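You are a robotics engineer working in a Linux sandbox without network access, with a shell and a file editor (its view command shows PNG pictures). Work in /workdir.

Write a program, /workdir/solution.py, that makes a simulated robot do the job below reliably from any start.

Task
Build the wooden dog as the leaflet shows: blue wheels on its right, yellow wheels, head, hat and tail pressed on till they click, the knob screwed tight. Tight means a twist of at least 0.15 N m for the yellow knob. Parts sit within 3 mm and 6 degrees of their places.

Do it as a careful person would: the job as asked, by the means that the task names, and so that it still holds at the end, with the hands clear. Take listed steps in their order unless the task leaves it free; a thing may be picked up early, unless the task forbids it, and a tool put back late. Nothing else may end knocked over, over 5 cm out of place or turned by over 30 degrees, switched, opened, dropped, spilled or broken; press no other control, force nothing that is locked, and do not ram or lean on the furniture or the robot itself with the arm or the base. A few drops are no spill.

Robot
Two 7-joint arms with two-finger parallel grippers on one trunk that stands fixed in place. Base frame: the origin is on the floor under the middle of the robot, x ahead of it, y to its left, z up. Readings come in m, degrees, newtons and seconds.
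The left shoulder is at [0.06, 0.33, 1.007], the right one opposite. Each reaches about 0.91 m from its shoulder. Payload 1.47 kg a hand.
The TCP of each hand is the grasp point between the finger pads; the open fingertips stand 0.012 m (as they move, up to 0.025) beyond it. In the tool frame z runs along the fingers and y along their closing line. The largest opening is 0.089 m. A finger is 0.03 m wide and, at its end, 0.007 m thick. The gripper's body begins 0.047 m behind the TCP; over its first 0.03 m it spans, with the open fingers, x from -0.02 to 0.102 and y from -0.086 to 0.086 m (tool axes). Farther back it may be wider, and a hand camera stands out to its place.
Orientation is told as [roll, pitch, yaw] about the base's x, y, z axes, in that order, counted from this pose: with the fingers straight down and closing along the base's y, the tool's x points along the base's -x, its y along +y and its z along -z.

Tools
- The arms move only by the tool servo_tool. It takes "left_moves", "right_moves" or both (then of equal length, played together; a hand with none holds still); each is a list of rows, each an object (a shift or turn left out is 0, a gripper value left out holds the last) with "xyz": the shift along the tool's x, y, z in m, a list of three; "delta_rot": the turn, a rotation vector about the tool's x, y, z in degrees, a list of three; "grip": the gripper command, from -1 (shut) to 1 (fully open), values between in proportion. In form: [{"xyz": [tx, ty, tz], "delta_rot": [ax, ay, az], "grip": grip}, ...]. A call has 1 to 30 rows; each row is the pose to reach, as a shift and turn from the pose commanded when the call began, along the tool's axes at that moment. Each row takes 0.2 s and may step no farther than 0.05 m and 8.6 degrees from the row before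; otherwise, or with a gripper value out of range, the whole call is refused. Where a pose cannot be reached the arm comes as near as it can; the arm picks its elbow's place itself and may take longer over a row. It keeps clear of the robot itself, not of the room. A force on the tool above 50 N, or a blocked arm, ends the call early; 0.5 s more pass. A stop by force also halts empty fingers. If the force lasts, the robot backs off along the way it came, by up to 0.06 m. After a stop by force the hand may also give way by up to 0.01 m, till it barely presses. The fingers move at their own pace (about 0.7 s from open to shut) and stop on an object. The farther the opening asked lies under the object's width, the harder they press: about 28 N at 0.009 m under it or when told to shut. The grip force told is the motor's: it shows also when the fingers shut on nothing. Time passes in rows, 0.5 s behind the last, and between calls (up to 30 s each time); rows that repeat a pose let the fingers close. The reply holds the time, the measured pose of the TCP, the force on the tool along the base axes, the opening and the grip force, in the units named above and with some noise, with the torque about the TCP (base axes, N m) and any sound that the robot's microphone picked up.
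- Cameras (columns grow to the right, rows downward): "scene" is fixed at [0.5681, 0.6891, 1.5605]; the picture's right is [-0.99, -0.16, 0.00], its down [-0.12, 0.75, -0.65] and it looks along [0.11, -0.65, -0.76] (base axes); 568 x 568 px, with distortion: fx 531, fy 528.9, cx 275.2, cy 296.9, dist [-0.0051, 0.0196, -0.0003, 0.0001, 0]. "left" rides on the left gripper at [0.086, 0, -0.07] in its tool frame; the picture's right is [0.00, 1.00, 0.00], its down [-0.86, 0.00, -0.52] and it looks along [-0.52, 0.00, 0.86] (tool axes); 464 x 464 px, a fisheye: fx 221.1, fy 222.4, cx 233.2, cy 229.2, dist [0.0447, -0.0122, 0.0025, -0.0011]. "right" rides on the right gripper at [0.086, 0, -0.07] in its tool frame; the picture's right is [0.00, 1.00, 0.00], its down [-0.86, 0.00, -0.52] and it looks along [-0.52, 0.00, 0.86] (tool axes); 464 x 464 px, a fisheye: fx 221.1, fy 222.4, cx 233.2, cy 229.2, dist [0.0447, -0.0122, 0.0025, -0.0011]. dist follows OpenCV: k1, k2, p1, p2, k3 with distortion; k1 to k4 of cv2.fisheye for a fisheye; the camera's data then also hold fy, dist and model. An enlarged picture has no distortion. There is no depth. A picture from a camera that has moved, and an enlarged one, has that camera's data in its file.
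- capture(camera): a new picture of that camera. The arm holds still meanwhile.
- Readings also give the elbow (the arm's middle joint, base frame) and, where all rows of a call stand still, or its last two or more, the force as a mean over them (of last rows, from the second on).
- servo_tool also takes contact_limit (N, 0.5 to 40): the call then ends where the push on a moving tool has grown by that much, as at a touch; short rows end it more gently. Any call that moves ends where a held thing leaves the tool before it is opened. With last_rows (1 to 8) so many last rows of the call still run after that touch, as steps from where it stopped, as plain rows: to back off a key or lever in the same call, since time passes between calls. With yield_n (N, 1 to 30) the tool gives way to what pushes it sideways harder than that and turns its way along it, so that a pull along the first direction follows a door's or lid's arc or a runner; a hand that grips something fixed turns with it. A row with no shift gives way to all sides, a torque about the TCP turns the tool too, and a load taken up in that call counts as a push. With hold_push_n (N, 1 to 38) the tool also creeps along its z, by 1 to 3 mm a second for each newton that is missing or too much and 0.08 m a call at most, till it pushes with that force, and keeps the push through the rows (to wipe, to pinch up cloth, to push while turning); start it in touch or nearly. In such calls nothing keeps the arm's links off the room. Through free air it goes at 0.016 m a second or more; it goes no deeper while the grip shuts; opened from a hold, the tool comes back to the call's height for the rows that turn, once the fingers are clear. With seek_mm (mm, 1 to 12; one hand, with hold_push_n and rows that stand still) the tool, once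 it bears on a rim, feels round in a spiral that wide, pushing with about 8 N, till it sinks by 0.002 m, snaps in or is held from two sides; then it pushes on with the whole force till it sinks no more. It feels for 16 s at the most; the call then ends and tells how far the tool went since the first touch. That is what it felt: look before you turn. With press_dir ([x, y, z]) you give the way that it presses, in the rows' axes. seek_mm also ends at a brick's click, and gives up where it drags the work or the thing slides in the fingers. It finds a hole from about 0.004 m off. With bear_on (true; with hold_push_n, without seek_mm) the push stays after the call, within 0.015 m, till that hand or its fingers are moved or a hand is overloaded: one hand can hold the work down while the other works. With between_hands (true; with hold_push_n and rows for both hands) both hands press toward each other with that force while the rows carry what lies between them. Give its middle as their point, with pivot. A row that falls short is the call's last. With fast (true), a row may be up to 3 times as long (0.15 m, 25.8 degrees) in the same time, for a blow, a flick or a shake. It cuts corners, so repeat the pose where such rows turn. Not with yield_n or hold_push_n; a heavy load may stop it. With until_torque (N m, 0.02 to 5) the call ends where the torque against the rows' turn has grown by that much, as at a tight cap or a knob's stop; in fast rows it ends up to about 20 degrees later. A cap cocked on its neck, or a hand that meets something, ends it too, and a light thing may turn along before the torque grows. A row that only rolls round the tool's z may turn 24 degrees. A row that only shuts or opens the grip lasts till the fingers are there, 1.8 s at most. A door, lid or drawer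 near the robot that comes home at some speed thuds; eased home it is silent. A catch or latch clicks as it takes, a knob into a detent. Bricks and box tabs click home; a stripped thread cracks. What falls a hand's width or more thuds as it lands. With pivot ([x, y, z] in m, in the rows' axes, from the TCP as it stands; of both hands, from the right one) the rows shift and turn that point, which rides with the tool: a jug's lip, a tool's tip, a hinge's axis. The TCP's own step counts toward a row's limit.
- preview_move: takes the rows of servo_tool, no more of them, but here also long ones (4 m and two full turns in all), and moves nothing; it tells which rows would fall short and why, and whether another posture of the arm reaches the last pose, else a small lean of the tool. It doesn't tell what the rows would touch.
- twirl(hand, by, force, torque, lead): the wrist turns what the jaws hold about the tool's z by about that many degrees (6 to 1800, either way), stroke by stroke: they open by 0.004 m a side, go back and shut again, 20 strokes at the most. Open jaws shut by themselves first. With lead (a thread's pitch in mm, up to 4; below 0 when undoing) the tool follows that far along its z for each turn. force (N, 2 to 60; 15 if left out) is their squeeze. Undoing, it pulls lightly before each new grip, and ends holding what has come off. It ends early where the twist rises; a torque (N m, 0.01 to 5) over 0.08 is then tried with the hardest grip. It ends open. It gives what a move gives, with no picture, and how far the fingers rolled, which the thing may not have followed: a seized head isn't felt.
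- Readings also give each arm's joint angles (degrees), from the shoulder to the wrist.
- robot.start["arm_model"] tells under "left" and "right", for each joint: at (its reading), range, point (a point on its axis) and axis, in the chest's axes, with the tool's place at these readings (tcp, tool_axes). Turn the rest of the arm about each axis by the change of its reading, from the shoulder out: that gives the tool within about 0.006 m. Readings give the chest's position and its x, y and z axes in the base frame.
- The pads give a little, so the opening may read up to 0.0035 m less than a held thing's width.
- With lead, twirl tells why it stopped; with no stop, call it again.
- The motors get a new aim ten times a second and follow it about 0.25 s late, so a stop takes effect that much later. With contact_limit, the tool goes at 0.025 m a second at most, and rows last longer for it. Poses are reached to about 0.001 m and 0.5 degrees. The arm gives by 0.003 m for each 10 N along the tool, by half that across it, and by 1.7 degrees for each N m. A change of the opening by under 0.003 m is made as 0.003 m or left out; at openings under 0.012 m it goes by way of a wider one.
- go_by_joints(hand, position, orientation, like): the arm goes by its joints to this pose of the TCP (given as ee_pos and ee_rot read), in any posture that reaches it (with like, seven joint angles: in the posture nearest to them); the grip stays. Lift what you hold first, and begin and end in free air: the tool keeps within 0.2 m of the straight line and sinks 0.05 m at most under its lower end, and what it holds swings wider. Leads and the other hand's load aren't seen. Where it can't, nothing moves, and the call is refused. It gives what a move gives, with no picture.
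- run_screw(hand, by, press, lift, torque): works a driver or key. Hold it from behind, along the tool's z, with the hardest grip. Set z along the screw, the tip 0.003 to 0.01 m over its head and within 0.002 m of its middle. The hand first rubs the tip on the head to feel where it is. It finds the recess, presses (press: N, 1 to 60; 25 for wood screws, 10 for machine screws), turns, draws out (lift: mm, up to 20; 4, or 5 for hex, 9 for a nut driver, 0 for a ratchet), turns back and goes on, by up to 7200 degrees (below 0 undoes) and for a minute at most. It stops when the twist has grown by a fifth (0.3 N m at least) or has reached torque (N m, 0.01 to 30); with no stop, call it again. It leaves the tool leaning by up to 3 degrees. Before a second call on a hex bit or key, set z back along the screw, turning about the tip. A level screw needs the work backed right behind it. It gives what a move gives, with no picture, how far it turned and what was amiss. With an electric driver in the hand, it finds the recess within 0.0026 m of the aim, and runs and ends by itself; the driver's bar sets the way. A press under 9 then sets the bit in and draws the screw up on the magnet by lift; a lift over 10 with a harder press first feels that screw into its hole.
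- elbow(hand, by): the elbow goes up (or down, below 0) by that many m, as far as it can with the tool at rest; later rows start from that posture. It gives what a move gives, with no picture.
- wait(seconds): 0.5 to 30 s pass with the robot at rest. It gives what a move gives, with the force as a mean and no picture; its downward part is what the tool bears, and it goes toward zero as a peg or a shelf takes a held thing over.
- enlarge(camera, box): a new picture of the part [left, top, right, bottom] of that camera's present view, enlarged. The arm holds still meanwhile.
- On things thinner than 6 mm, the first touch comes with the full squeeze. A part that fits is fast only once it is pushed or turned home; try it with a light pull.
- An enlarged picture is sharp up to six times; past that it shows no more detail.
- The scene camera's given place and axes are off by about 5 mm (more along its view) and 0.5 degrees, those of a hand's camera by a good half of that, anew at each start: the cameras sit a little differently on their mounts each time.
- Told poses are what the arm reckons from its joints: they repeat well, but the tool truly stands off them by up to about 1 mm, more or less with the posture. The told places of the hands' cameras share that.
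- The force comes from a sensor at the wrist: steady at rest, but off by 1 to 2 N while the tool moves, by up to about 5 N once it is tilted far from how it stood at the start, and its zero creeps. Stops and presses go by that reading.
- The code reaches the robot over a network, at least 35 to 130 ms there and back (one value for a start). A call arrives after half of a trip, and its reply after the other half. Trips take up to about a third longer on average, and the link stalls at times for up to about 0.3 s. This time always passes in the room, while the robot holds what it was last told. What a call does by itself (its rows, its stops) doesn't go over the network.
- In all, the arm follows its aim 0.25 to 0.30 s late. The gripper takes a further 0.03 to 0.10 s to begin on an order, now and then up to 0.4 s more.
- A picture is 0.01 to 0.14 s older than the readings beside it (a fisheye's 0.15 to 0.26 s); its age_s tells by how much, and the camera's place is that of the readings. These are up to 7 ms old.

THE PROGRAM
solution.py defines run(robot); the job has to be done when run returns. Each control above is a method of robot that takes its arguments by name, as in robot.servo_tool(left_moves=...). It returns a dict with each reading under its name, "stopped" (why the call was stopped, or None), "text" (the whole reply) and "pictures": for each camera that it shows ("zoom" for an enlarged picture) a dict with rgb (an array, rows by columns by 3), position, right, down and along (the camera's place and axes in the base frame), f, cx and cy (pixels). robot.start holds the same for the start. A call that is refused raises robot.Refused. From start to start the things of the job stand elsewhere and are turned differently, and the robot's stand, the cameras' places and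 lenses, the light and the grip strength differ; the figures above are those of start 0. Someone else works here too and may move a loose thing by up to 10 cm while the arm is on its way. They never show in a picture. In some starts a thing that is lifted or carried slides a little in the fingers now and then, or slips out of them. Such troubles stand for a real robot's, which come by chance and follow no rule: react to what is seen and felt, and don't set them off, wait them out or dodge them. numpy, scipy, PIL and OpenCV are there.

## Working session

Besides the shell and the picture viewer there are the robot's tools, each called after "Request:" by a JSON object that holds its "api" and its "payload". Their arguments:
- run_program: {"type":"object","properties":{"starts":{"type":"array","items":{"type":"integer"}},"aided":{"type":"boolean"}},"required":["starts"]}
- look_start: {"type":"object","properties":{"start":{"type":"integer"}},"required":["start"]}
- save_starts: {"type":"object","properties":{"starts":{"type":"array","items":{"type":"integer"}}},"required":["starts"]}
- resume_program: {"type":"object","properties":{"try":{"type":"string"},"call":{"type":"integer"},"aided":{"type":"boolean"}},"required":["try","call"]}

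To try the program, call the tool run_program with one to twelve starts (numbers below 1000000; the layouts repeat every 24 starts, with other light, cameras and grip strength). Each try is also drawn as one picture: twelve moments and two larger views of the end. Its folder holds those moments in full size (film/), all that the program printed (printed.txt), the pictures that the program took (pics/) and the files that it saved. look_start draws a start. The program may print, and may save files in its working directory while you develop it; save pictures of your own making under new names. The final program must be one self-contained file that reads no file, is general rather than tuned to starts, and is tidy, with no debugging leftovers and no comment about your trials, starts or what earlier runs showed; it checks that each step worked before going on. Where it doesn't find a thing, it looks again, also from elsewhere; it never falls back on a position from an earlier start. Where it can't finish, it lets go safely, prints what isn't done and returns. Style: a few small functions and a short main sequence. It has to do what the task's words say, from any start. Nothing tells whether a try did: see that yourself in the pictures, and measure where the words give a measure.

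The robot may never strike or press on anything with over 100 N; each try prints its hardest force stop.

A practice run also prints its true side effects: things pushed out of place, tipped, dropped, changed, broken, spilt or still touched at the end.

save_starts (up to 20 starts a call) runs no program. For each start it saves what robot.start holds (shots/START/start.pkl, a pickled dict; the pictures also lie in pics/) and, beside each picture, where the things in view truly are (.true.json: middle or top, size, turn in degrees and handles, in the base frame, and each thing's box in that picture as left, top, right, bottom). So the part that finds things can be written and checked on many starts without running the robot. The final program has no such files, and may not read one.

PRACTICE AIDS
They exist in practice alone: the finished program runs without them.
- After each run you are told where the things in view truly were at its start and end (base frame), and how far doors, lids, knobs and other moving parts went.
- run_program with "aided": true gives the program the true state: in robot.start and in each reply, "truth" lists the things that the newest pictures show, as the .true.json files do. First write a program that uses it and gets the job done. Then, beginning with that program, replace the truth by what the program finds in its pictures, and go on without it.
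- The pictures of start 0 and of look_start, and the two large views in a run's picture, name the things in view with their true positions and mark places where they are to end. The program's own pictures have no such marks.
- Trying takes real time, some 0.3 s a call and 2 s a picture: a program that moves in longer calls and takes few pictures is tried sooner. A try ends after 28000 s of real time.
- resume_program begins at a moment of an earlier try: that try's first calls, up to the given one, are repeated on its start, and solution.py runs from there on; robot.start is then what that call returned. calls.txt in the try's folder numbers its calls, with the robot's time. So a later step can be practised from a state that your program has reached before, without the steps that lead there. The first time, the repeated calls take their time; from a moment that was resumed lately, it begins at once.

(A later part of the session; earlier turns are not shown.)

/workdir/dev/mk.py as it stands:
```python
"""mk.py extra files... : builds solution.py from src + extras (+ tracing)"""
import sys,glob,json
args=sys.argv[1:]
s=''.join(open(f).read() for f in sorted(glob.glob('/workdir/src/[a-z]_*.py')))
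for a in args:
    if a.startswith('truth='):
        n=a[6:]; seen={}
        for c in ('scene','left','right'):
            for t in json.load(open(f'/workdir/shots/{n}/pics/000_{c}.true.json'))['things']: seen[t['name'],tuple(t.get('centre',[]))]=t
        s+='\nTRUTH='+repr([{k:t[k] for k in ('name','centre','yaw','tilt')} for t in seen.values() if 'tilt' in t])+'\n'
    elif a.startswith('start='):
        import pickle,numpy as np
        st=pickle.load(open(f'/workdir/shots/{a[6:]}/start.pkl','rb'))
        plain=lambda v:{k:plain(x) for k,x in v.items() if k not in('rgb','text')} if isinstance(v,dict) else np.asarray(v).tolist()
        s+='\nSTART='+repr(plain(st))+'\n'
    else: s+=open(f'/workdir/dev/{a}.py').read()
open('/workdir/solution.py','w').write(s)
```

```bash
cd /workdir && cat src/h_build.py dev/dry.py dev/aided.py dev/lib.py dev/show.py dev/t5.py
```

```text
# ---------------------------------------------------------------- building the dog

def rolling(dog, pose, start, end):
    """The body's poses as it rolls over a long bottom edge from one lean to another, each with the pose for the grip.

    The hand follows the first 55 degrees from upright; over the rest the post turns between the pads."""
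    own, post, side, way = dog.points(HERE), shift(-8, 0, 79), np.sign(start + end), []
    edge = shift(0, side * (own[:, 1].min() + 2), own[:, 2].min() + 2)
    for share in np.linspace(0, 1, 19):
        lean = start + share * (end - start)
        now = pose @ edge @ turn(X, -start) @ shift(y=0 if end else -40 * side * share) @ turn(X, lean) @ inv(edge)
        now = shift(z=dog.points(pose)[:, 2].min() - dog.points(now)[:, 2].min()) @ now
        way.append((now, now @ post @ turn(X, np.clip(lean, -55, 55) - lean) @ inv(post)))
    return np.array(way)


def cheapest(frames, costs):
    if not len(frames):
        raise Failed("there is no room to work")
    return frames[costs.argmin()]


def roll(shop, start, end):
    """Rolls the body over on the bench by its post."""
    dog = shop.dog
    shop.inspect(dog)
    way = rolling(dog, dog.pose, start, end)
    plan = shop.plan(dog, list(way[[0, 7, 11, 18], 1]), pinch="post")
    if not plan:
        raise Failed("there is no room to roll the body over")
    arm, _ = shop.pick(dog, *plan)
    arm.held = None
    arm.follow(shift(z=0.5) @ way[1:, 1] @ plan[1], 10, contact_limit=15)
    dog.pose = way[-1, 0]
    shop.release(arm)
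    shop.inspect(dog)
    if dog.pose[2, :3] @ way[-1, 0, 2, :3] < 0.98:
        raise Failed("the body did not roll over")


def stand_up(shop):
    if shop.dog.pose[2, 2] < 0.7:
        roll(shop, 90 * np.sign(shop.dog.pose[2, 1]), 0)


def lay_down(shop, reserved):
    """Lays the body on its right side, outside the reserved place."""
    dog, way = shop.dog, rolling(shop.dog, shift(y=24), 0, 90)
    stand_up(shop)
    frames, costs = shop.bench.sites((91, 50), shop.bench.middle + (-60, 150), [dog], reserved)
    costs += shop.ease(dog, "post", [frames @ pose for pose in way[[0, 11, 18], 1]])
    costs += shop.ease(dog, "lying body", [frames @ way[-1, 0]], shop.arms[:1])
    costs += shop.ease(dog, "body", [dog.pose, frames @ way[0, 0]]).clip(0, 4) / 2
    shop.set_down(*shop.fetch(dog, (cheapest(frames, costs) @ way[0, 0])[None]))
    roll(shop, 0, 90)


def wheel_site(shop):
    """A pose for the body to lie in on its blue wheels, with room to stand it up afterwards."""
    dog, lying = shop.dog, LYING @ shift(0, 38, -19)
    frames, costs = shop.bench.sites((92, 48), shop.bench.middle + (-40, 500), [dog] if dog.pose[2, 1] < 0.7 else [])
    costs += shop.ease(dog, "lying body", [frames @ lying], shop.arms[:1])
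    costs += shop.ease(dog, "post", [frames @ pose for pose in rolling(dog, lying, 90, 0)[[0, 7, 18], 1]])
    return cheapest(frames, costs) @ lying


def over_axles(wheels):
    """The pose of the body that lies on two standing blue wheels."""
    front, rear = (wheel.pose[:3, 3] for wheel in wheels)
    return shift(*(front + rear) / 2) @ turn(Z, np.degrees(np.arctan2(*(front - rear)[1::-1]))) @ LYING @ shift(0, 38, -12)


def spacing_error(wheels):
    front, rear = (wheel.pose for wheel in wheels)
    level = abs(front[2, 3] - rear[2, 3]) < 2.5 and min(front[2, 2], rear[2, 2]) > 0.99
    return abs(norm(front[:3, 3] - rear[:3, 3]) - 120) if level else np.inf


def join(shop, part, seat):
    shop.dog.solids += [Solid(solid.paint, solid.points, seat) for solid in part.solids]
    shop.loose.remove(part)
    shop.bench.things.remove(part)


def mount_blue_wheels(shop):
    """Stands the blue wheels up as far apart as the body's holes, and lowers the body onto their axles, right side down."""
    dog, wheels, site = shop.dog, shop.parts("blue wheel"), wheel_site(shop)
    if dog.pose[2, 1] < 0.7:
        lay_down(shop, covered(carry(site, box_points((-110, 0, -50), (110, 0, 90)))))
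    for wheel, seat in zip(wheels, WHEEL_SEATS["blue wheel"]):
        shop.set_down(*shop.fetch(wheel, wheel.alike(site @ seat)))
    arm, goal = shop.fetch(dog, over_axles(wheels)[None])
    asides = np.array([shift(z=70) @ goal @ shift(z=z) @ arm.hold for z in (95, -110)])
    shop.reach(arm, asides[arm.strain(asides).argmin()])
    for wheel in wheels:
        shop.locate(arm, wheel, RESTING)
    if spacing_error(wheels) > 2.5:
        raise Failed("the blue wheels have shifted")
    shop.reach(arm, shift(z=70) @ over_axles(wheels) @ arm.hold)
    shop.measure_hold(arm)
    shop.sink(arm, over_axles(wheels), 60)
    shop.release(arm)
    for wheel, seat in zip(wheels, WHEEL_SEATS["blue wheel"]):
        join(shop, wheel, seat)
    shop.inspect(dog)


def press(shop, arm, goal):
    for newtons in (5, 10, 15, 20, 25, 30, 35):
        arm.push(newtons, 5)
        log("    pressed", newtons, apart(goal, arm.held.pose))


def screw(shop, arm, goal):
    part = arm.held
    for _ in range(4):
        arm.note(arm.robot.twirl(hand=arm.side, by=540, lead=2, torque=0.1))
        arm.held = None
        shop.locate(arm, shop.dog, RESTING)
        shop.locate(arm, part, (1, 1, 4, 1, 1, 1))
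        log("    twirled", apart(goal, part.pose), arm["joint angles"])
    part.pose = goal


def put_on(shop, kind, seat, entry, fasten=None):
    dog = shop.dog
    part = shop.parts(kind)[0]
    arm, goal = shop.fetch(part, part.alike(dog.pose @ seat), straight=fasten is screw)
    seat = inv(dog.pose) @ goal
    shop.reach(arm, shift(z=entry + 12) @ goal @ arm.hold)
    shop.locate(arm, dog, RESTING)
    shop.measure_hold(arm)
    shop.sink(arm, dog.pose @ seat, entry, entry + 1.5 if fasten is screw else entry - 2 if fasten else 2.5)
    if fasten:
        fasten(shop, arm, dog.pose @ seat)
    shop.release(arm)
    shop.locate(arm, dog, RESTING)
    part.pose = dog.pose @ seat
    shop.locate(arm, part, (1, 1, 4, 1, 1, 3))
    log("    SEATED", kind, apart(dog.pose @ seat, part.pose))
    join(shop, part, seat)


def move_to_middle(shop):
    """Stands the dog on its wheels where both arms can work on it from above."""
    dog, standing = shop.dog, shift(z=12)
    stand_up(shop)
    frames, costs = shop.bench.sites((100, 48), shop.bench.middle + (-90, 0), [dog])
    pegs = np.array([shift(x, 0, 110) @ turn(Z, yaw) @ DOWN for x in (-74, 66) for yaw in (0, 90, 180, 270)])
    for arm, weight in zip(shop.arms, (1, 2)):
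        costs = costs + weight * arm.strain(frames[:, None] @ pegs).reshape(-1, 2, 4).min(2).max(1).clip(0, 1.5)
    for part in shop.loose:
        offsets = np.abs(np.array([carry(inv(frame), part.middle())[:2] for frame in frames])) - (80, 0)
        costs = costs + np.clip(130 - norm(offsets.clip(0), axis=1), 0, None) / 50
    shop.set_down(*shop.fetch(dog, (cheapest(frames, costs) @ standing)[None]))


STEPS = [("blue wheels", mount_blue_wheels)]
STEPS += [("yellow wheel", partial(put_on, kind="yellow wheel", seat=seat, entry=10, fasten=press)) for seat in WHEEL_SEATS["yellow wheel"]]
STEPS += [("standing the dog up", move_to_middle)]
STEPS += [(kind, partial(put_on, kind=kind, seat=seat, entry=entry, fasten=dict(knob=screw, head=press, hat=press, tail=press).get(kind)))
          for kind, (seat, entry) in SEATS.items()]


def attempt(shop, step):
    """Does a step; after a mishap it tidies up, looks at everything anew and tries again."""
    for tries in range(3):
        try:
            if tries or not shop.bench:
                shop.survey()
            step(shop)
            return True
        except Failed as failure:
            print("Mishap:", failure)
            shop.tidy_up()
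    return False


def run(robot):
    shop = Workshop(robot)
    shop.prepare()
    for done, (_, step) in enumerate(STEPS):
        if not attempt(shop, step):
            print("Not done:", ", ".join(name for name, _ in STEPS[done:]))
            break
    for arm in shop.arms:
        shop.park(arm)
"""dry run of the planning on true layouts"""
exec(open('/workdir/dev/d14.py').read().rsplit("if __name__",1)[0])
LINE=[]
def log(*a): pass
_plan=Workshop.plan; _tr=transfers
def transfers(*a,**k):
    global LAST
    LAST=_tr(*a,**k); return LAST
def plan(self,thing,stages,costs=0,pinch=None,straight=False):
    p=_plan(self,thing,stages,costs,pinch,straight)
    if p:
        g=[i for i in range(len(LAST[0])) if (LAST[0][i]==p[1]).all()][0]; k=0 if stages[-1].ndim==2 else [i for i in range(len(stages[-1])) if (stages[-1][i]==p[3][-1]).all()][0]
        tl=[round(np.degrees(np.arccos(min(1,-(c@p[1])[2,2])))) for c in (p[3][0],p[3][-1])]
        LINE.append(f"{(pinch or thing.pinch()).replace("lying ","_")[:4]}:{p[0].side[0].upper()}{LAST[2][self.arms.index(p[0]),k,g]:.1f}"+(f"/{tl[0]},{tl[1]}" if max(tl)>16 else '')+(f"@{p[3][-1][0,3]:.0f},{p[3][-1][1,3]:.0f}" if thing is self.dog and not pinch else ''))
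    return p
def pick(self,thing,arm,grip,width,course): arm.held,arm.hold=thing,grip; return arm,course[-1]
def set_down(self,arm,goal): arm.held.pose=goal; arm.held=None
def sink(self,arm,goal,*a): arm.held.pose=goal
def release(self,arm): arm.held=None
nop=lambda *a,**k:None
for k,v in dict(plan=plan,pick=pick,set_down=set_down,sink=sink,release=release,inspect=nop,reach=nop,locate=nop,measure_hold=nop).items(): setattr(Workshop,k,v)
Arm.follow=nop; Arm.push=nop
class R:
    def twirl(self,**k): return self.start
for s in map(int,sys.argv[1:]):
    r=R(); r.start=pickle.load(open(f'/workdir/shots/{s}/start.pkl','rb')); shop=Workshop(r); t=time.time(); LINE.clear()
    shop.bench=true_bench(truth(s),[shift(*a[:2])@turn(Z,a[2]) for a in TRAYS[s]])
    shop.dog=[t for t in shop.bench.things if t.kind=='body'][0]; shop.loose=[t for t in shop.bench.things if t.kind!='body']
    for name,step in STEPS:
        if isinstance(step,partial) and step.keywords['fasten']: step=partial(put_on,**{**step.keywords}); step.keywords['fasten'].__code__=(lambda a,b,c:None).__code__
        try: step(shop)
        except Failed as e: LINE.append(f'!!!{name}: {e}'); break
    print(s,' '.join(LINE),'%.0fs'%(time.time()-t),flush=True)

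SH={'wooden dog body':'body','blue wheel with axle':'blue wheel','gold dog collar':'collar','pair of dog ears':'ears','green saddle':'saddle','little drum':'drum','yellow wheel':'yellow wheel','wooden dog head':'head','yellow knob':'knob','wooden dog tail':'tail','little blue hat':'hat'}
def true_bench(truth, trays):
    bench = Bench(trays)
    for t in truth:
        if t['name'] in SH:
            th = Thing(SH[t['name']], HERE); P = th.points(); c = (P.min(0) + P.max(0)) / 2
            R = turn(Z, t['yaw'] + 180)
            if t['tilt'] > 45: R = R @ (turn(X, 90) if th.kind == 'head' else turn(Y, t['tilt']))
            th.pose = shift(*1000 * np.array(t['centre'])) @ R @ shift(*-c); bench.things.append(th)
    return bench
import sys,glob,pickle,time; sys.path[:0]=['/workdir','/workdir/dev']
for f in sorted(glob.glob('/workdir/src/[a-y]_*.py')): exec(compile(open(f).read(),f,'exec'))
from mont import *
np.set_printoptions(precision=2,suppress=True,linewidth=170)
NOM=shift(86,0,-70)@turn([-24.42,-24.42,87.54])
def draw(pic,items,others=(),k=2,gamma=.7):
    im=cv2.resize((255*(pic.rgb/255)**gamma).astype(np.uint8),None,fx=k,fy=k,interpolation=cv2.INTER_CUBIC)
    for i,(solids,pose) in enumerate(items):
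        oth=list(others)+[(s,p) for j,(S,p) in enumerate(items) if j!=i for s in S]
        p,px,n,a,b=pic.borders(solids,pose,oth)
        if not len(p): continue
        f,w=pic.edges(px,n,a,b,3)
        for a,b,c in zip(px,f,w):
            cv2.circle(im,tuple(((a+.5)*k*8-4).astype(int)),4*k,(255,255,255) if c>.3 and norm(a-b)<1.6 else (255,0,255),-1,cv2.LINE_AA,3)
    return im
"""show.py RUNDIR n n n ... : overlays of the fits in saved views"""
exec(open('/workdir/dev/lib.py').read())
def load(run,i):
    v=pickle.load(open(f'{run}/v{int(i):03d}.pkl','rb')); p=Picture(v['data'],v['pose'])
    for f in v['fits']:
        f['solids']=[Solid(a,b) for a,b,c in f['solids']]; f['others']=[(Solid(a,b),c) for a,b,c in f['others']]
    return p,v['fits']
if __name__=='__main__' and len(sys.argv)>2:
    run=glob.glob('/workdir/runs/'+sys.argv[1])[0]; ims=[]
    for i in sys.argv[2:]:
        p,F=load(run,i); im=(255*(p.rgb/255)**.7).astype(np.uint8).copy()
        for f in F:
            pts,px,n,a,b=p.borders(f['solids'],f['pose'],f['others'])
            if not len(px): continue
            g,w=p.edges(px,n,a,b,3)
            for a,b,c in zip(px,g,w): cv2.circle(im,tuple((a*8).astype(int)),5,(255,255,255) if c>.3 and norm(a-b)<1.6 else (255,0,255),-1,cv2.LINE_AA,3)
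        cv2.putText(im,i,(5,20),0,.7,(0,255,0),2); ims.append(im)
    mont(ims,'/workdir/pics/a.png',min(4,len(ims)))

def run(robot):
    now = robot.start; log(list(now)); robot.start = START
    arm = Arm(robot, 'right'); arm.reading = now
    arm.mount = shift(86,0,-70)@turn([-24.42,-24.42,87.54])@nudge([4.77,0.72,-3.01,.11,.03,0])
    body = Thing('body', shift(697.88,-6.99,704.61)@turn(Z,174.5)); hold = inv(body.pose) @ arm.pose; base = body.pose
    def see(tag):
        body.pose = arm.pose @ inv(hold); log(tag, arm['wrist_torque'], arm.opening, arm['grasp_force'])
        arm.look(body.points()).fit(body.solids, body.pose, (3,3,3,5,5,5), arm.placed(), arm.pose)
    see('gripped')
    arm.go(shift(z=120) @ arm.pose, within=3); see('up')
    goal = shift(599,0,890) @ turn(Z,240) @ turn(X,90)
    way = arm.way(goal @ hold); log(len(way))
    for i in range(2, len(way) + 2, 3):
        arm.go(*way[i-2:i+1], within=3); see('way %d lean %.0f' % (i, np.degrees(np.arccos((arm.pose @ inv(hold))[2,2]))))
```

View /workdir/start0/pics/000_scene.png

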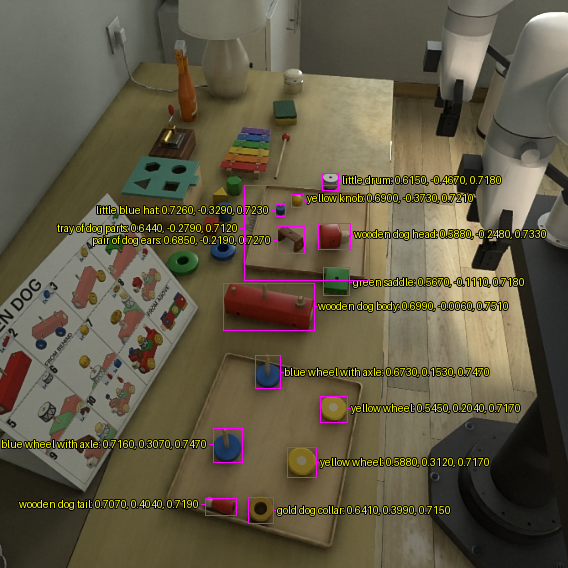

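```bash
cd /workdir && python dev/mk.py trace
```

```text
(no output)
```

Request:
{"api": "run_program", "payload": {"starts": [2,5]}}

```text
start 2: the program ran to its end; ended at 448 s after 198 calls; force stops 0; side effects: none; picture: runs/016_start2/film.png
truly, at the start (base frame, m): wooden dog body middle [0.663, 0.139, 0.751], turned 1.0 degrees; blue wheel with axle middle [0.707, 0.296, 0.747], turned 101.0 degrees; blue wheel with axle middle [0.631, 0.508, 0.747], turned -102.0 degrees; gold dog collar middle [0.505, 0.198, 0.71], turned -154.0 degrees; pair of dog ears middle [0.638, -0.076, 0.727], turned 89.0 degrees; green saddle middle [0.568, -0.231, 0.72], turned 85.0 degrees; little drum middle [0.553, -0.313, 0.723], turned -22.0 degrees; yellow wheel middle [0.575, 0.302, 0.717], turned -90.0 degrees; yellow wheel middle [0.545, 0.373, 0.717], turned -163.0 degrees; wooden dog head middle [0.696, -0.004, 0.728], turned 173.0 degrees; yellow knob middle [0.72, -0.286, 0.721], turned -56.0 degrees; wooden dog tail middle [0.676, 0.447, 0.719], turned 41.0 degrees; little blue hat middle [0.693, -0.164, 0.723], turned 93.0 degrees; tray of dog parts middle [0.64, -0.19, 0.712], turned -90.0 degrees
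truly, at the end (base frame, m): wooden dog body middle [0.629, 0.136, 0.751], turned 151.0 degrees; blue wheel with axle middle [0.557, 0.686, 0.742], turned 128.0 degrees; blue wheel with axle middle [0.661, 0.625, 0.742], turned -89.0 degrees; gold dog collar middle [0.505, 0.198, 0.71], turned -154.0 degrees; pair of dog ears middle [0.638, -0.076, 0.727], turned 89.0 degrees; green saddle middle [0.568, -0.231, 0.72], turned 85.0 degrees; little drum middle [0.553, -0.313, 0.723], turned -22.0 degrees; yellow wheel middle [0.575, 0.302, 0.717], turned -90.0 degrees; yellow wheel middle [0.545, 0.373, 0.717], turned -163.0 degrees; wooden dog head middle [0.696, -0.004, 0.728], turned 173.0 degrees; yellow knob middle [0.72, -0.286, 0.721], turned -56.0 degrees; wooden dog tail middle [0.675, 0.449, 0.719], turned 112.0 degrees; little blue hat middle [0.693, -0.164, 0.723], turned 93.0 degrees; tray of wheels middle [0.635, 0.393, 0.712], turned -90.0 degrees; glockenspiel mallet middle [0.762, -0.47, 0.713], turned -90.0 degrees; tray of dog parts middle [0.64, -0.19, 0.712], turned -90.0 degrees
truly, parts that move: left birch drawer slides from 0 (shut) to 304 (open) mm: 0 at the start, 0 to 0 on the way, 0 at the end; top grey drawer slides from 0 (shut) to 296 (open) mm: 0 at the start, 0 to 0 on the way, 0 at the end; middle birch drawer slides from 0 (shut) to 304 (open) mm: 0 at the start, 0 to 0 on the way, 0 at the end
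Mishap: the body does not go on
Mishap: there is no room to work
Mishap: there is no room to work
Not done: blue wheels, yellow wheel, yellow wheel, standing the dog up, saddle, drum, knob, collar, head, ears, hat, tail

start 5: the program ran to its end; ended at 671 s after 351 calls; force stops 0; side effects: none; picture: runs/016_start5/film.png
truly, at the start (base frame, m): wooden dog body middle [0.765, 0.097, 0.751], turned -32.0 degrees; blue wheel with axle middle [0.606, 0.072, 0.742], turned -10.0 degrees; blue wheel with axle middle [0.698, 0.281, 0.747], turned 37.0 degrees; gold dog collar middle [0.537, 0.45, 0.71], turned -48.0 degrees; pair of dog ears middle [0.577, -0.073, 0.725], turned 1.0 degrees; green saddle middle [0.721, -0.384, 0.718], turned 150.0 degrees; little drum middle [0.636, -0.275, 0.723], turned 139.0 degrees; yellow wheel middle [0.588, 0.234, 0.717], turned 144.0 degrees; yellow wheel middle [0.599, 0.366, 0.717], turned -10.0 degrees; wooden dog head middle [0.656, -0.158, 0.733], turned -57.0 degrees; yellow knob middle [0.768, -0.311, 0.721], turned 95.0 degrees; wooden dog tail middle [0.742, 0.461, 0.719], turned -108.0 degrees; little blue hat middle [0.773, -0.266, 0.723], turned 89.0 degrees
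truly, at the end (base frame, m): wooden dog body middle [0.659, 0.12, 0.762], turned -180.0 degrees; blue wheel with axle middle [0.719, 0.118, 0.729], turned 0.0 degrees; blue wheel with axle middle [0.599, 0.116, 0.729], turned 0.0 degrees; gold dog collar middle [0.537, 0.45, 0.71], turned -48.0 degrees; pair of dog ears middle [0.577, -0.073, 0.725], turned 1.0 degrees; green saddle middle [0.651, 0.12, 0.761], turned -180.0 degrees; little drum middle [0.636, -0.275, 0.723], turned 139.0 degrees; yellow wheel middle [0.599, 0.154, 0.729], turned 179.0 degrees; yellow wheel middle [0.719, 0.153, 0.729], turned 0.0 degrees; wooden dog head middle [0.656, -0.158, 0.733], turned -57.0 degrees; yellow knob middle [0.768, -0.311, 0.721], turned 95.0 degrees; wooden dog tail middle [0.742, 0.461, 0.719], turned -106.0 degrees; little blue hat middle [0.773, -0.266, 0.723], turned 89.0 degrees; tray of wheels middle [0.695, 0.34, 0.712], turned -90.0 degrees; tray of dog parts middle [0.69, -0.24, 0.712], turned -90.0 degrees; glockenspiel mallet middle [0.812, -0.52, 0.713], turned -90.0 degrees
truly, parts that move: left birch drawer slides from 0 (shut) to 304 (open) mm: 0 at the start, 0 to 0 on the way, 0 at the end; top grey drawer slides from 0 (shut) to 296 (open) mm: 0 at the start, 0 to 0 on the way, 0 at the end; middle grey drawer slides from 0 (shut) to 296 (open) mm: 0 at the start, 0 to 0 on the way, 0 at the end; middle birch drawer slides from 0 (shut) to 304 (open) mm: 0 at the start, 0 to 0 on the way, 0 at the end
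Mishap: the drum is not where it was
Mishap: the body is not to be seen
Mishap: the drum is not where it was
Not done: drum, knob, collar, head, ears, hat, tail
```

```bash
cd /workdir && wc runs/016_start5/log.txt && cut -c1-260 runs/016_start5/log.txt | sed -n 45,260p | grep -v "fit .* share" | head -130
```

```text
  426  7911 44567 runs/016_start5/log.txt
     #24 t66 servo l {'contact_limit': 6} [745.9 108.7 841.1] F [0.1, 0.1, 0.2] T [0.0, 0.01, 0.0] w88.8 g0  
     #30 t78 servo l {'contact_limit': 6} [770.2 100.7 792.2] F [0.2, 0.6, 0.1] T [-0.08, -0.01, -0.02] w21.5 g0  
     #35 t95 servo l {'contact_limit': 6} [727.6 390.9 821.5] F [-0.4, -0.5, -3.3] T [0.04, 0.0, -0.02] w7.8 g24  
     #42 t103 servo l {'contact_limit': 4} [728.3 398.4 803.9] F [0.2, 0.1, -3.1] T [0.01, 0.06, 0.02] w7.8 g24  
     #47 t110 servo l {'contact_limit': 3} [727.7 399.  799.4] F [0.3, -0.3, -2.6] T [0.07, -0.04, 0.03] w7.8 g24 stopped in row 8 (left hand): TOUCH; the commanded pose now lies on the row's line, as far 
     #57 t129 servo l {'contact_limit': 6} [727.9 398.6 800.5] F [-0.3, -0.3, -0.2] T [0.05, -0.05, 0.0] w21.1 g0  
     #59 t137 servo l {'contact_limit': 15} [652.5 323.  746.3] F [-1.5, 0.0, 9.5] T [0.18, -0.06, -0.05] w8.1 g24  
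     #64 t146 servo l {'contact_limit': 6} [679.  360.3 802.8] F [-0.1, 0.1, -0.1] T [-0.02, -0.02, -0.01] w22.6 g0  
     #69 t155 servo l {'contact_limit': 6} [588.4  81.4 823.1] F [-0.1, 0.2, 0.5] T [-0.02, 0.0, -0.02] w22.6 g0  
     #75 t166 servo l {'contact_limit': 6} [602.3  74.7 763.2] F [-0.1, 0.1, 0.1] T [-0.02, -0.03, -0.01] w22.6 g0  
     #79 t176 servo l {'contact_limit': 6} [724.8 574.2 787.1] F [0.0, -0.1, 0.5] T [0.02, 0.03, 0.0] w8.1 g24  
     #83 t181 servo l {'contact_limit': 4} [723.3 573.3 767.8] F [-0.4, 0.0, 0.4] T [0.0, -0.03, 0.0] w8.1 g24  
     #88 t187 servo l {'contact_limit': 3} [723.9 574.4 763.5] F [0.0, 0.3, 0.6] T [-0.04, -0.03, -0.01] w8.1 g24 stopped in row 7 (left hand): TOUCH; the commanded pose now lies on the row's line, as far 
     #98 t205 servo l {'contact_limit': 6} [695.9 278.5 768.3] F [0.1, -0.2, -0.1] T [0.03, 0.04, 0.02] w21.5 g0  
     #102 t214 servo l {'contact_limit': 6} [604.6 573.1 787. ] F [-0.1, -0.3, -0.1] T [0.05, 0.0, 0.01] w8.1 g24  
     #106 t218 servo l {'contact_limit': 4} [604.5 572.9 767. ] F [-0.2, -0.5, 0.1] T [0.07, -0.01, 0.02] w8.1 g24  
     #108 t222 servo l {'contact_limit': 3} [604.4 572.7 763.2] F [0.4, -0.5, 0.5] T [0.06, 0.05, 0.02] w8.1 g24 stopped in row 8 (left hand): TOUCH; the commanded pose now lies on the row's line, as far 
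     #113 t230 servo l {'contact_limit': 6} [678.8 361.4 803.9] F [0.1, -0.1, 0.0] T [0.01, 0.03, 0.01] w21.8 g0  
     #119 t243 servo l {'contact_limit': 6} [707.9 347.1 751.8] F [-0.1, 0.0, 0.3] T [0.0, -0.02, 0.01] w64.0 g0  
     #123 t249 servo l {'contact_limit': 6} [680.8 467.8 830.8] F [-0.3, -0.1, -3.1] T [0.03, -0.08, 0.01] w50.0 g24  
     #130 t256 servo l {'contact_limit': 6} [681.5 562.6 830.6] F [0.1, 0.0, -2.7] T [0.01, -0.01, 0.01] w50.0 g24  
     #134 t260 servo l {'contact_limit': 3} [682.8 561.8 822.5] F [0.2, -0.2, -3.1] T [0.03, -0.02, 0.01] w50.0 g24  
     #139 t267 servo l {'contact_limit': 3} [683.7 561.3 811.6] F [0.6, -0.3, -1.7] T [0.04, -0.03, 0.0] w50.0 g24 stopped in row 11 (left hand): TOUCH; the commanded pose now lies on the row's line, as fa 
     #140 t280 servo l {'hold_push_n': 10, 'seek_mm': 3} [679.  561.4 760.7] F [-0.3, -0.1, -0.8] T [0.03, 0.0, 0.02] w50.0 g24 stopped in row 3 (left hand): it sank and bears again, or is held from two sides; the comm the left tool went since the first touch:
     #141 t281 servo l {'contact_limit': 3} [679.2 561.4 760.8] F [0.2, 0.0, -1.4] T [0.03, -0.01, 0.01] w50.0 g24 stopped in row 3 (left hand): TOUCH; the commanded pose now lies on the row's line, as far 
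     #150 t296 servo l {'contact_limit': 6} [578.6 363.5 799. ] F [0.4, 0.4, 0.6] T [-0.05, 0.11, -0.03] w63.6 g0  
     #156 t306 servo l {'contact_limit': 6} [601.7 366.3 738.1] F [0.1, 0.3, 0.4] T [-0.04, 0.04, -0.01] w63.6 g0  
     #165 t317 servo l {'contact_limit': 3} [727.3 575.  809. ] F [0.1, -0.7, 0.1] T [0.1, 0.04, 0.03] w47.4 g24  
     #170 t323 servo l {'contact_limit': 3} [727.1 575.6 805.9] F [-0.2, -0.1, 0.2] T [0.0, 0.0, 0.0] w47.4 g24 stopped in row 6 (left hand): TOUCH; the commanded pose now lies on the row's line, as far 
     #171 t327 servo l {'hold_push_n': 10, 'seek_mm': 3} [727.  574.3 798.6] F [-0.2, 0.2, 1.6] T [-0.02, 0.02, 0.0] w47.4 g24 stopped in row 3 (left hand): it sank and bears again, or is held from two sides; the comm the left tool went since the first touch: 
     #172 t328 servo l {'contact_limit': 3} [727.1 574.4 798.6] F [0.0, 0.1, 1.2] T [0.0, 0.03, 0.0] w47.4 g24 stopped in row 4 (left hand): TOUCH; the commanded pose now lies on the row's line, as far 
     #173 t330 servo l {'hold_push_n': 5} [727.4 574.7 798.5] F [-1.1, -0.4, 4.3] T [-0.01, 0.09, 0.01] w47.4 g24  
    pressed 5 [ 0.59 -0.29  2.22  0.2  -0.47 -0.2 ]
     #174 t331 servo l {'hold_push_n': 10} [728.4 575.3 798.2] F [-2.8, -0.8, 8.8] T [-0.03, 0.02, 0.0] w47.4 g24  
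    pressed 10 [ 1.9   0.02  1.91  0.19 -0.87 -0.2 ]
     #175 t333 servo l {'hold_push_n': 15} [729.5 575.6 798.4] F [-4.6, -1.2, 14.2] T [-0.04, 0.13, 0.01] w47.4 g24  
    pressed 15 [ 3.14  0.06  2.1   0.29 -1.07 -0.17]
     #176 t335 servo l {'hold_push_n': 20} [730.9 576.  793.5] F [-2.3, -0.9, 16.0] T [-0.05, 0.12, 0.04] w46.6 g23  heard: snap
    pressed 20 [ 4.73  0.05 -2.81  0.19 -1.37 -0.2 ]
     #177 t336 servo l {'hold_push_n': 25} [732.1 576.2 793.2] F [-5.3, -1.7, 24.4] T [-0.26, 0.27, 0.01] w46.6 g22  
    pressed 25 [ 5.98 -0.21 -3.12 -0.1  -1.47 -0.28]
     #178 t338 servo l {'hold_push_n': 30} [733.6 576.4 793.1] F [-6.1, -2.0, 29.6] T [-0.37, 0.28, -0.01] w46.6 g23  
    pressed 30 [ 7.62 -0.46 -3.23 -0.19 -1.77 -0.3 ]
     #179 t340 servo l {'hold_push_n': 35} [734.8 576.5 792.8] F [-5.9, -2.3, 34.4] T [-0.5, 0.3, -0.02] w47.4 g23  
    pressed 35 [ 8.99 -0.77 -3.54 -0.39 -2.17 -0.36]
    SEATED yellow wheel [ 0.35 -0.65  1.27  0.41 -0.35 -0.05]
     #189 t354 servo l {'contact_limit': 6} [566.5 232.8 799.2] F [0.2, -0.2, 0.0] T [0.04, 0.04, 0.02] w61.1 g0  
     #195 t365 servo l {'contact_limit': 6} [588.3 234.7 736.9] F [0.0, 0.1, -0.3] T [-0.01, 0.01, 0.0] w61.1 g0  
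     #204 t377 servo l {'contact_limit': 3} [605.2 579.5 808.6] F [0.2, 0.1, -0.1] T [-0.01, 0.05, 0.0] w47.7 g24  
     #209 t383 servo l {'contact_limit': 3} [605.7 580.4 805.6] F [-0.1, -0.2, 0.2] T [0.03, 0.01, 0.0] w47.7 g23 stopped in row 4 (left hand): TOUCH; the commanded pose now lies on the row's line, as far 
     #210 t400 servo l {'hold_push_n': 10, 'seek_mm': 3} [607.  580.6 804.1] F [-1.2, 1.5, 5.4] T [0.01, 0.01, -0.01] w47.7 g24  the left tool went since the first touch: [0.0006, 0.0, -0.0018]
     #211 t401 servo l {'contact_limit': 3} [606.7 579.4 803.5] F [0.1, -0.1, -0.6] T [0.02, 0.03, 0.0] w47.7 g23 stopped in row 3 (left hand): TOUCH; the commanded pose now lies on the row's line, as far 
     #212 t403 servo l {'hold_push_n': 5} [607.2 579.2 803.3] F [-1.5, 0.3, 5.0] T [0.04, 0.06, 0.0] w47.7 g24  
    pressed 5 [ 1.53 -1.72  7.68 -0.24 -0.48  0.  ]
     #213 t404 servo l {'hold_push_n': 10} [607.6 579.4 803.1] F [-2.6, 0.3, 9.3] T [0.03, 0.11, 0.0] w47.7 g24  
    pressed 10 [ 2.02 -1.75  7.48 -0.24 -0.58 -0.  ]
     #214 t406 servo l {'hold_push_n': 15} [608.6 579.8 799.5] F [-2.5, -0.6, 12.2] T [0.07, 0.06, -0.01] w47.7 g24  
    pressed 15 [ 3.18 -1.95  3.87 -0.34 -0.88 -0.  ]
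     #215 t408 servo l {'hold_push_n': 20} [609.6 580.  798.9] F [-4.9, -1.2, 19.0] T [0.04, 0.08, -0.01] w47.7 g24  
    pressed 20 [ 4.23 -2.29  3.26 -0.34 -1.08 -0.  ]
     #216 t409 servo l {'hold_push_n': 25} [610.6 580.2 790.6] F [-5.1, -1.3, 22.5] T [-0.12, 0.07, -0.08] w47.7 g23  
    pressed 25 [ 5.15 -2.72 -5.05 -0.64 -1.18 -0.11]
     #217 t411 servo l {'hold_push_n': 30} [611.8 580.  790.1] F [-6.4, -2.3, 29.0] T [-0.46, 0.01, -0.09] w47.4 g24  
    pressed 30 [ 6.16 -3.69 -5.55 -1.05 -1.38 -0.31]
     #218 t412 servo l {'hold_push_n': 35} [612.6 580.5 789.7] F [-7.9, -3.1, 34.9] T [-0.63, 0.04, -0.13] w47.4 g24  
    pressed 35 [ 7.1  -3.81 -5.96 -1.35 -1.38 -0.42]
    SEATED yellow wheel [-0.11 -0.67  2.24 -0.21 -0.3  -0.39]
     #233 t439 servo l {'contact_limit': 6} [664.1 507.3 753.4] F [-0.1, -0.6, -1.0] T [0.16, 0.06, 0.0] w22.6 g0  
     #235 t446 servo l {'contact_limit': 15} [660.3 603.  813.1] F [0.6, -0.1, 1.7] T [0.14, 0.14, -0.03] w8.1 g24  
```

View /workdir/runs/016_start5/film.png

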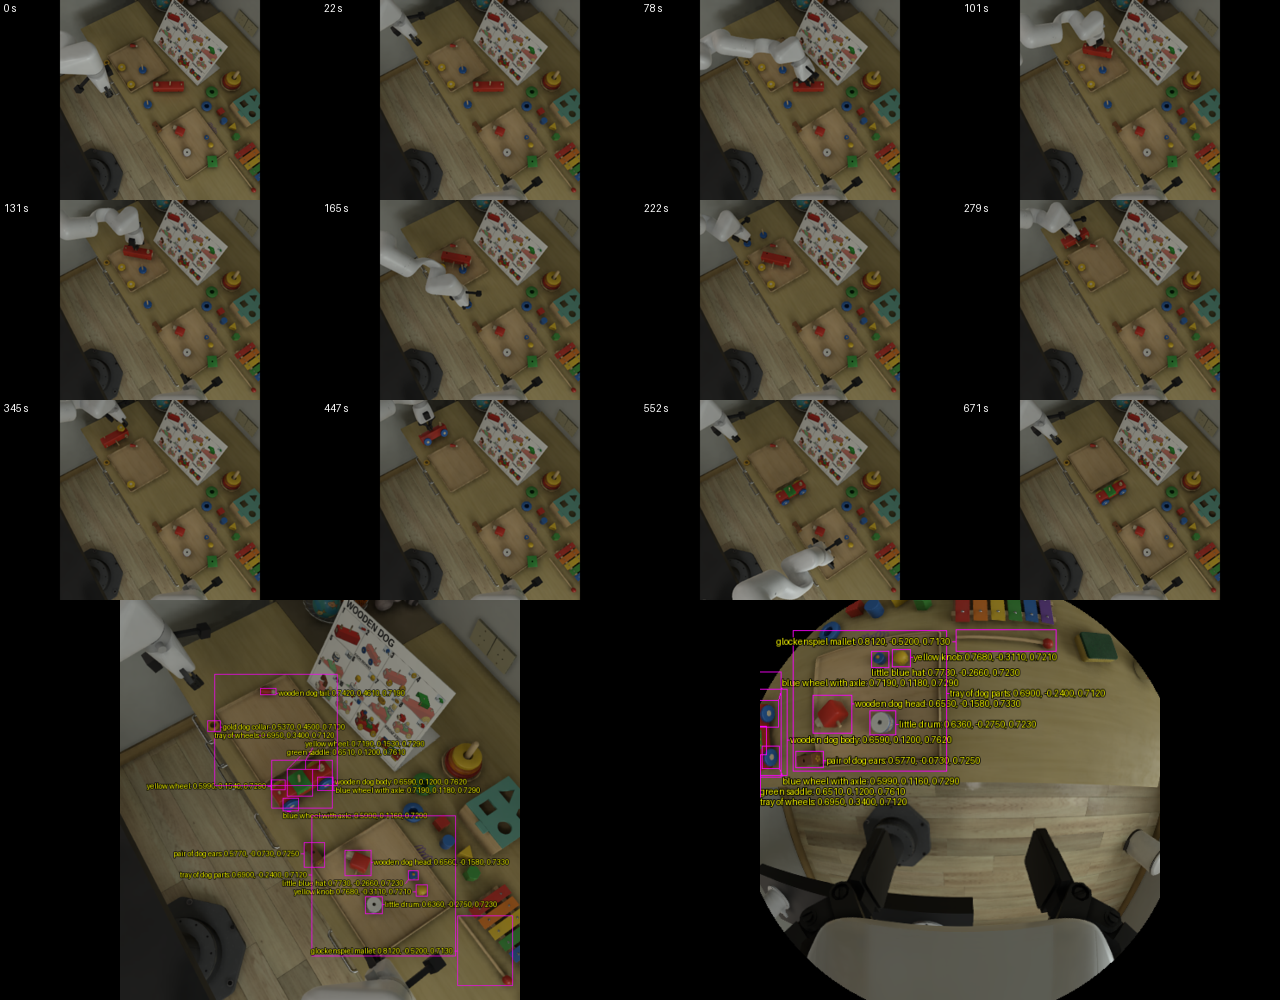

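```bash
cd /workdir && sed -i 's/; the commanded pose now lies on the row.*//; s/stopped in row \([0-9]*\) ([a-z]* hand)/r\1/' runs/016_start*/log.txt; awk '/#233 /,0' runs/016_start5/log.txt | cut -c1-200 | head -75
```

```text
     #233 t439 servo l {'contact_limit': 6} [664.1 507.3 753.4] F [-0.1, -0.6, -1.0] T [0.16, 0.06, 0.0] w22.6 g0  
     #235 t446 servo l {'contact_limit': 15} [660.3 603.  813.1] F [0.6, -0.1, 1.7] T [0.14, 0.14, -0.03] w8.1 g24  
    v30 fit red 15 share 0.78 at [667.89 587.65 717.21] moved [ -1.44 -12.67  -1.75  -0.74  -0.2   -2.02]
    v30 fit red 15 share 0.66 at [667.96 587.36 716.62] moved [ -0.36  11.66  -0.38  -0.28  -0.21 -12.49]
    v30 fit red 15 share 0.56 at [667.85 587.66 716.8 ] moved [ 2.23 -1.54 -0.2  -0.16 -0.2  -0.52]
    v30 fit red 15 share 0.07 at [668.38 586.08 716.75] moved [ 1.3  -1.82 -0.25 -0.   -0.04 -0.67]
    v30 fit red 15 share 0.27 at [689.03 561.53 744.94] moved [-10.34   3.79  -0.16  -0.05   0.02 -12.44]
    v30 fit red 15 share 0.38 at [666.88 561.73 744.92] moved [ 1.21  1.59 -0.18 -0.17  0.03 -0.39]
    v30 fit red 15 share 0.06 at [665.28 573.62 744.98] moved [-1.06 -0.25 -0.12  0.01  0.   -6.37]
    v30 fit red 15 share 0.07 at [714.68 596.6  745.04] moved [ 5.38 -5.89 -0.06  0.01 -0.   -3.06]
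    v31 fit red 15 share 0.77 at [668.25 587.45 716.71] moved [ 0.36 -0.2  -0.5  -0.45  0.03  0.03]
    v31 fit red 15 share 0.38 at [695.1  587.78 717.33] moved [-3.03 -0.04  0.33 -0.01 -0.08 -0.48]
    v31 fit red 15 share 0.33 at [683.95 562.11 744.04] moved [-0.46  0.19 -1.06 -0.   -0.07 -0.27]
    v31 fit red 15 share 0.32 at [681.68 613.33 741.48] moved [-2.31 -0.29 -1.52  0.14 -0.01 -0.58]
    v31 fit red 15 share 0.03 at [695.39 592.57 716.96] moved [-2.7  -0.05 -0.04 -0.   -0.02 -0.27]
    v31 fit red 15 share 0.07 at [713.73 597.2  745.14] moved [-0.65 -0.81  0.04  0.01 -0.01 -1.02]
    v31 fit red 15 share 0.06 at [669.86 580.12 745.05] moved [-1.31 -2.01 -0.05  0.01  0.   -2.22]
    v31 fit red 15 share 0.07 at [656.68 558.66 745.12] moved [ 1.69 -1.82  0.02  0.03 -0.02 -2.16]
     #249 t474 servo l {'contact_limit': 6} [655.5 588.3 805.3] F [0.1, -0.4, -0.2] T [0.06, 0.02, 0.02] w22.6 g0  
     #253 t484 servo l {'contact_limit': 6} [648.2 120.6 830.2] F [0.0, -0.2, -3.5] T [0.03, 0.07, 0.01] w8.1 g24  
    v32 fit red 15 share 0.83 at [658.62 119.56 741.12] moved [-1.09  0.88  0.6  -1.25 -0.78 -0.51]
     #257 t488 servo l {'contact_limit': 4} [648.1 118.7 810.3] F [0.1, -0.6, -3.3] T [0.08, 0.08, 0.03] w8.1 g24  
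     #259 t491 servo l {'contact_limit': 3} [647.9 118.4 806.2] F [0.6, -0.1, -1.6] T [-0.05, 0.07, 0.0] w8.1 g25  
    v33 fit green 4 share 0.88 at [ 720.7  -384.28  707.25] moved [-0.68  0.08 -2.62  0.4  -0.19  1.7 ]
    v33 fit green 4 share 0.82 at [ 720.69 -384.29  707.45] moved [-0.17 -0.13 -2.55  0.39 -0.16 -6.32]
    v33 fit green 4 share 0.74 at [ 720.89 -384.42  727.5 ] moved [ 1.18 -0.94 -3.6   0.05 -0.19  5.54]
    v33 fit green 4 share 0.74 at [ 720.89 -384.42  727.5 ] moved [ 1.18 -0.94 -3.6   0.05 -0.19  5.54]
    v33 fit green 4 share 0.43 at [ 708.38 -377.41  739.04] moved [-1.32 -1.64  0.04  0.06 -0.01  0.97]
    v33 fit green 4 share 0.11 at [ 716.13 -383.06  738.72] moved [-0.28  0.08 -0.28 -0.07 -0.16  2.12]
    v33 fit green 4 share 0.81 at [ 720.69 -384.3   707.46] moved [ -0.17  -0.13  -2.54   0.4   -0.11 -18.31]
    v33 fit green 4 share 0.82 at [ 720.7  -384.29  707.43] moved [ 0.1  -0.13 -2.57  0.35 -0.24 17.66]
     #270 t514 servo r {'contact_limit': 6} [ 718.1 -383.   739.9] F [-0.6, -0.2, -0.6] T [-0.01, -0.11, 0.01] w72.2 g0  
     #275 t524 servo r {'contact_limit': 6} [649.3 119.2 837.4] F [-0.6, -0.2, -0.5] T [0.0, -0.09, -0.01] w58.8 g24  
    v34 fit red 15 share 0.85 at [658.92 119.33 716.94] moved [-1.06 -0.22 -0.06 -0.04 -0.22  0.39]
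    v35 fit green 4 share 0.91 at [651.38 120.04 804.97] moved [-0.7  -1.01 -0.28  3.45  0.22  1.44]
     #281 t530 servo r {'contact_limit': 3} [648.7 120.  828.1] F [-0.4, 0.0, -0.3] T [-0.01, -0.07, -0.02] w58.8 g24  
     #286 t539 servo r {'contact_limit': 3} [648.9 121.1 798.7] F [-0.5, -0.5, -0.5] T [0.04, -0.08, 0.01] w58.8 g24  
     #287 t542 servo r {'contact_limit': 3} [648.5 121.2 783.4] F [0.0, -0.8, 1.4] T [-0.03, -0.02, 0.02] w58.8 g24  
    v36 fit red 15 share 0.76 at [658.26 119.71 716.73] moved [-0.67  0.38 -0.21 -0.04  0.25 -0.03]
    v37 fit green 4 share 0.96 at [649.83 120.31 749.34] moved [-0.38  0.58 -1.38  0.2   1.74 -0.01]
    SEATED saddle [-0.38  0.58 -1.38  0.2   1.73 -0.  ]
     #296 t556 servo r {'contact_limit': 6} [ 613.2 -276.3  799. ] F [-0.6, -0.6, -0.6] T [0.07, -0.11, 0.02] w72.9 g0  
    v38 fit white 5 share 0.84 at [ 635.29 -275.09  709.82] moved [-0.6   0.97 -0.17  0.03  0.25 -1.83]
    v38 fit white 5 share 0.11 at [ 635.91 -285.56  730.42] moved [-0.07  1.12  0.42 -0.02 -0.01 -1.73]
    v38 fit white 5 share 0.11 at [ 633.98 -259.64  730.42] moved [ 0.71  1.2   0.42 -0.02 -0.01 -1.73]
    v38 fit white 5 share 0.14 at [ 633.34 -282.57  730.27] moved [ 0.68 -0.28  0.27 -0.01 -0.    1.68]
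    v38 fit white 5 share 0.14 at [ 640.66 -257.63  730.27] moved [-0.03 -0.07  0.27 -0.01 -0.    1.64]
    v39 fit white 5 share 0.79 at [ 636.26 -274.47  712.08] moved [ 0.37  1.59  2.09 -0.12  0.   -0.4 ]
    v39 fit white 5 share 0.09 at [ 623.87 -277.58  729.93] moved [ 0.12  0.8  -0.07 -0.   -0.    0.68]
    v39 fit white 5 share 0.09 at [ 649.86 -277.27  729.93] moved [ 0.12  1.11 -0.07 -0.   -0.    0.68]
    v39 fit white 5 share 0.12 at [ 634.92 -288.17  730.34] moved [-0.03  1.48  0.34 -0.06 -0.   -0.4 ]
    v39 fit white 5 share 0.22 at [ 640.3  -287.03  730.57] moved [0.63 1.59 0.57 0.06 0.01 1.62]
    v42 fit red 19 share 0.10 at [ 639.19 -159.81  748.02] moved [-4.72  5.16  0.02 -0.03  0.02  3.08]
    v40 fit red 19 share 0.07 at [708.67 110.47 743.  ] moved [-2.43  0.06  0.    0.02  0.02  1.27]
    v42 fit red 19 share 0.09 at [ 655.74 -184.06  747.99] moved [ 0.24 -2.19 -0.01  0.01  0.   -5.45]
    v42 fit red 19 share 0.12 at [ 654.06 -184.15  750.13] moved [ 2.35 -5.11  0.03 -0.01  0.02  3.1 ]
    v42 fit red 19 share 0.04 at [ 644.78 -153.93  747.99] moved [-2.32  3.87 -0.01 -0.01 -0.    1.19]
    v42 fit red 19 share 0.05 at [ 640.36 -155.21  750.09] moved [-1.8   0.19 -0.01 -0.01 -0.    7.47]
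    v42 fit red 19 share 0.08 at [ 658.7  -181.93  750.09] moved [ 2.14 -1.37 -0.01  0.02  0.   -6.91]
    v42 fit red 19 share 0.08 at [ 655.31 -141.81  750.1 ] moved [ 0.86  3.17  0.    0.    0.01 -1.9 ]
    v42 fit red 6 share 0.91 at [ 685.41 -150.99  732.94] moved [ 0.22  0.91 -0.06  0.02 -0.03  2.16]
    v42 fit red 6 share 0.75 at [ 649.93 -173.48  732.88] moved [-0.01 -0.54 -0.12  0.01 -0.04  2.36]
    v42 fit red 6 share 0.83 at [ 685.35 -150.95  732.91] moved [-0.96  0.98 -0.09  0.01 -0.04  2.46]
    v42 fit red 6 share 0.44 at [ 651.84 -145.44  733.01] moved [-5.07  0.04  0.01  0.03  0.01  0.31]
    v42 fit red 6 share 0.24 at [590.68 150.81 729.03] moved [-2.23  1.96  0.03 -0.01  0.    2.32]
    v40 fit red 6 share 0.41 at [718.17 112.79 729.11] moved [-1.04 -1.02  0.11  0.06  0.01  1.43]
    v42 fit red 6 share 0.67 at [596.54 126.06 729.07] moved [-5.05  6.8   0.07  0.   -0.    0.81]
    v40 fit red 6 share 0.28 at [736.56 131.68 729.03] moved [-4.36 -0.82  0.03  0.08  0.   -4.07]
    v42 fit white 5 share 0.92 at [ 635.7  -275.66  710.01] moved [-0.43  0.56  0.01 -0.   -0.    0.28]
    v42 fit white 5 share 0.70 at [ 642.57 -287.43  729.98] moved [ 0.27  1.05 -0.02 -0.   -0.   -0.49]
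    v42 fit white 5 share 0.67 at [ 647.99 -281.69  729.99] moved [ 0.31  0.81 -0.01 -0.    0.    0.29]
    v42 fit white 5 share 0.71 at [ 638.07 -289.96  729.99] moved [ 0.91  0.18 -0.01  0.01  0.    1.19]
    v42 fit white 5 share 0.80 at [ 647.71 -276.55  729.98] moved [-1.09  0.67 -0.02 -0.    0.    0.01]
    v42 fit brown 4 share 0.78 at [577.46 -70.66 705.01] moved [ 0.14  1.02  0.01 -0.01 -0.01  0.6 ]
    v42 fit brown 4 share 0.78 at [577.46 -70.66 705.01] moved [ 0.14  1.02  0.01 -0.01 -0.01  0.6 ]
```

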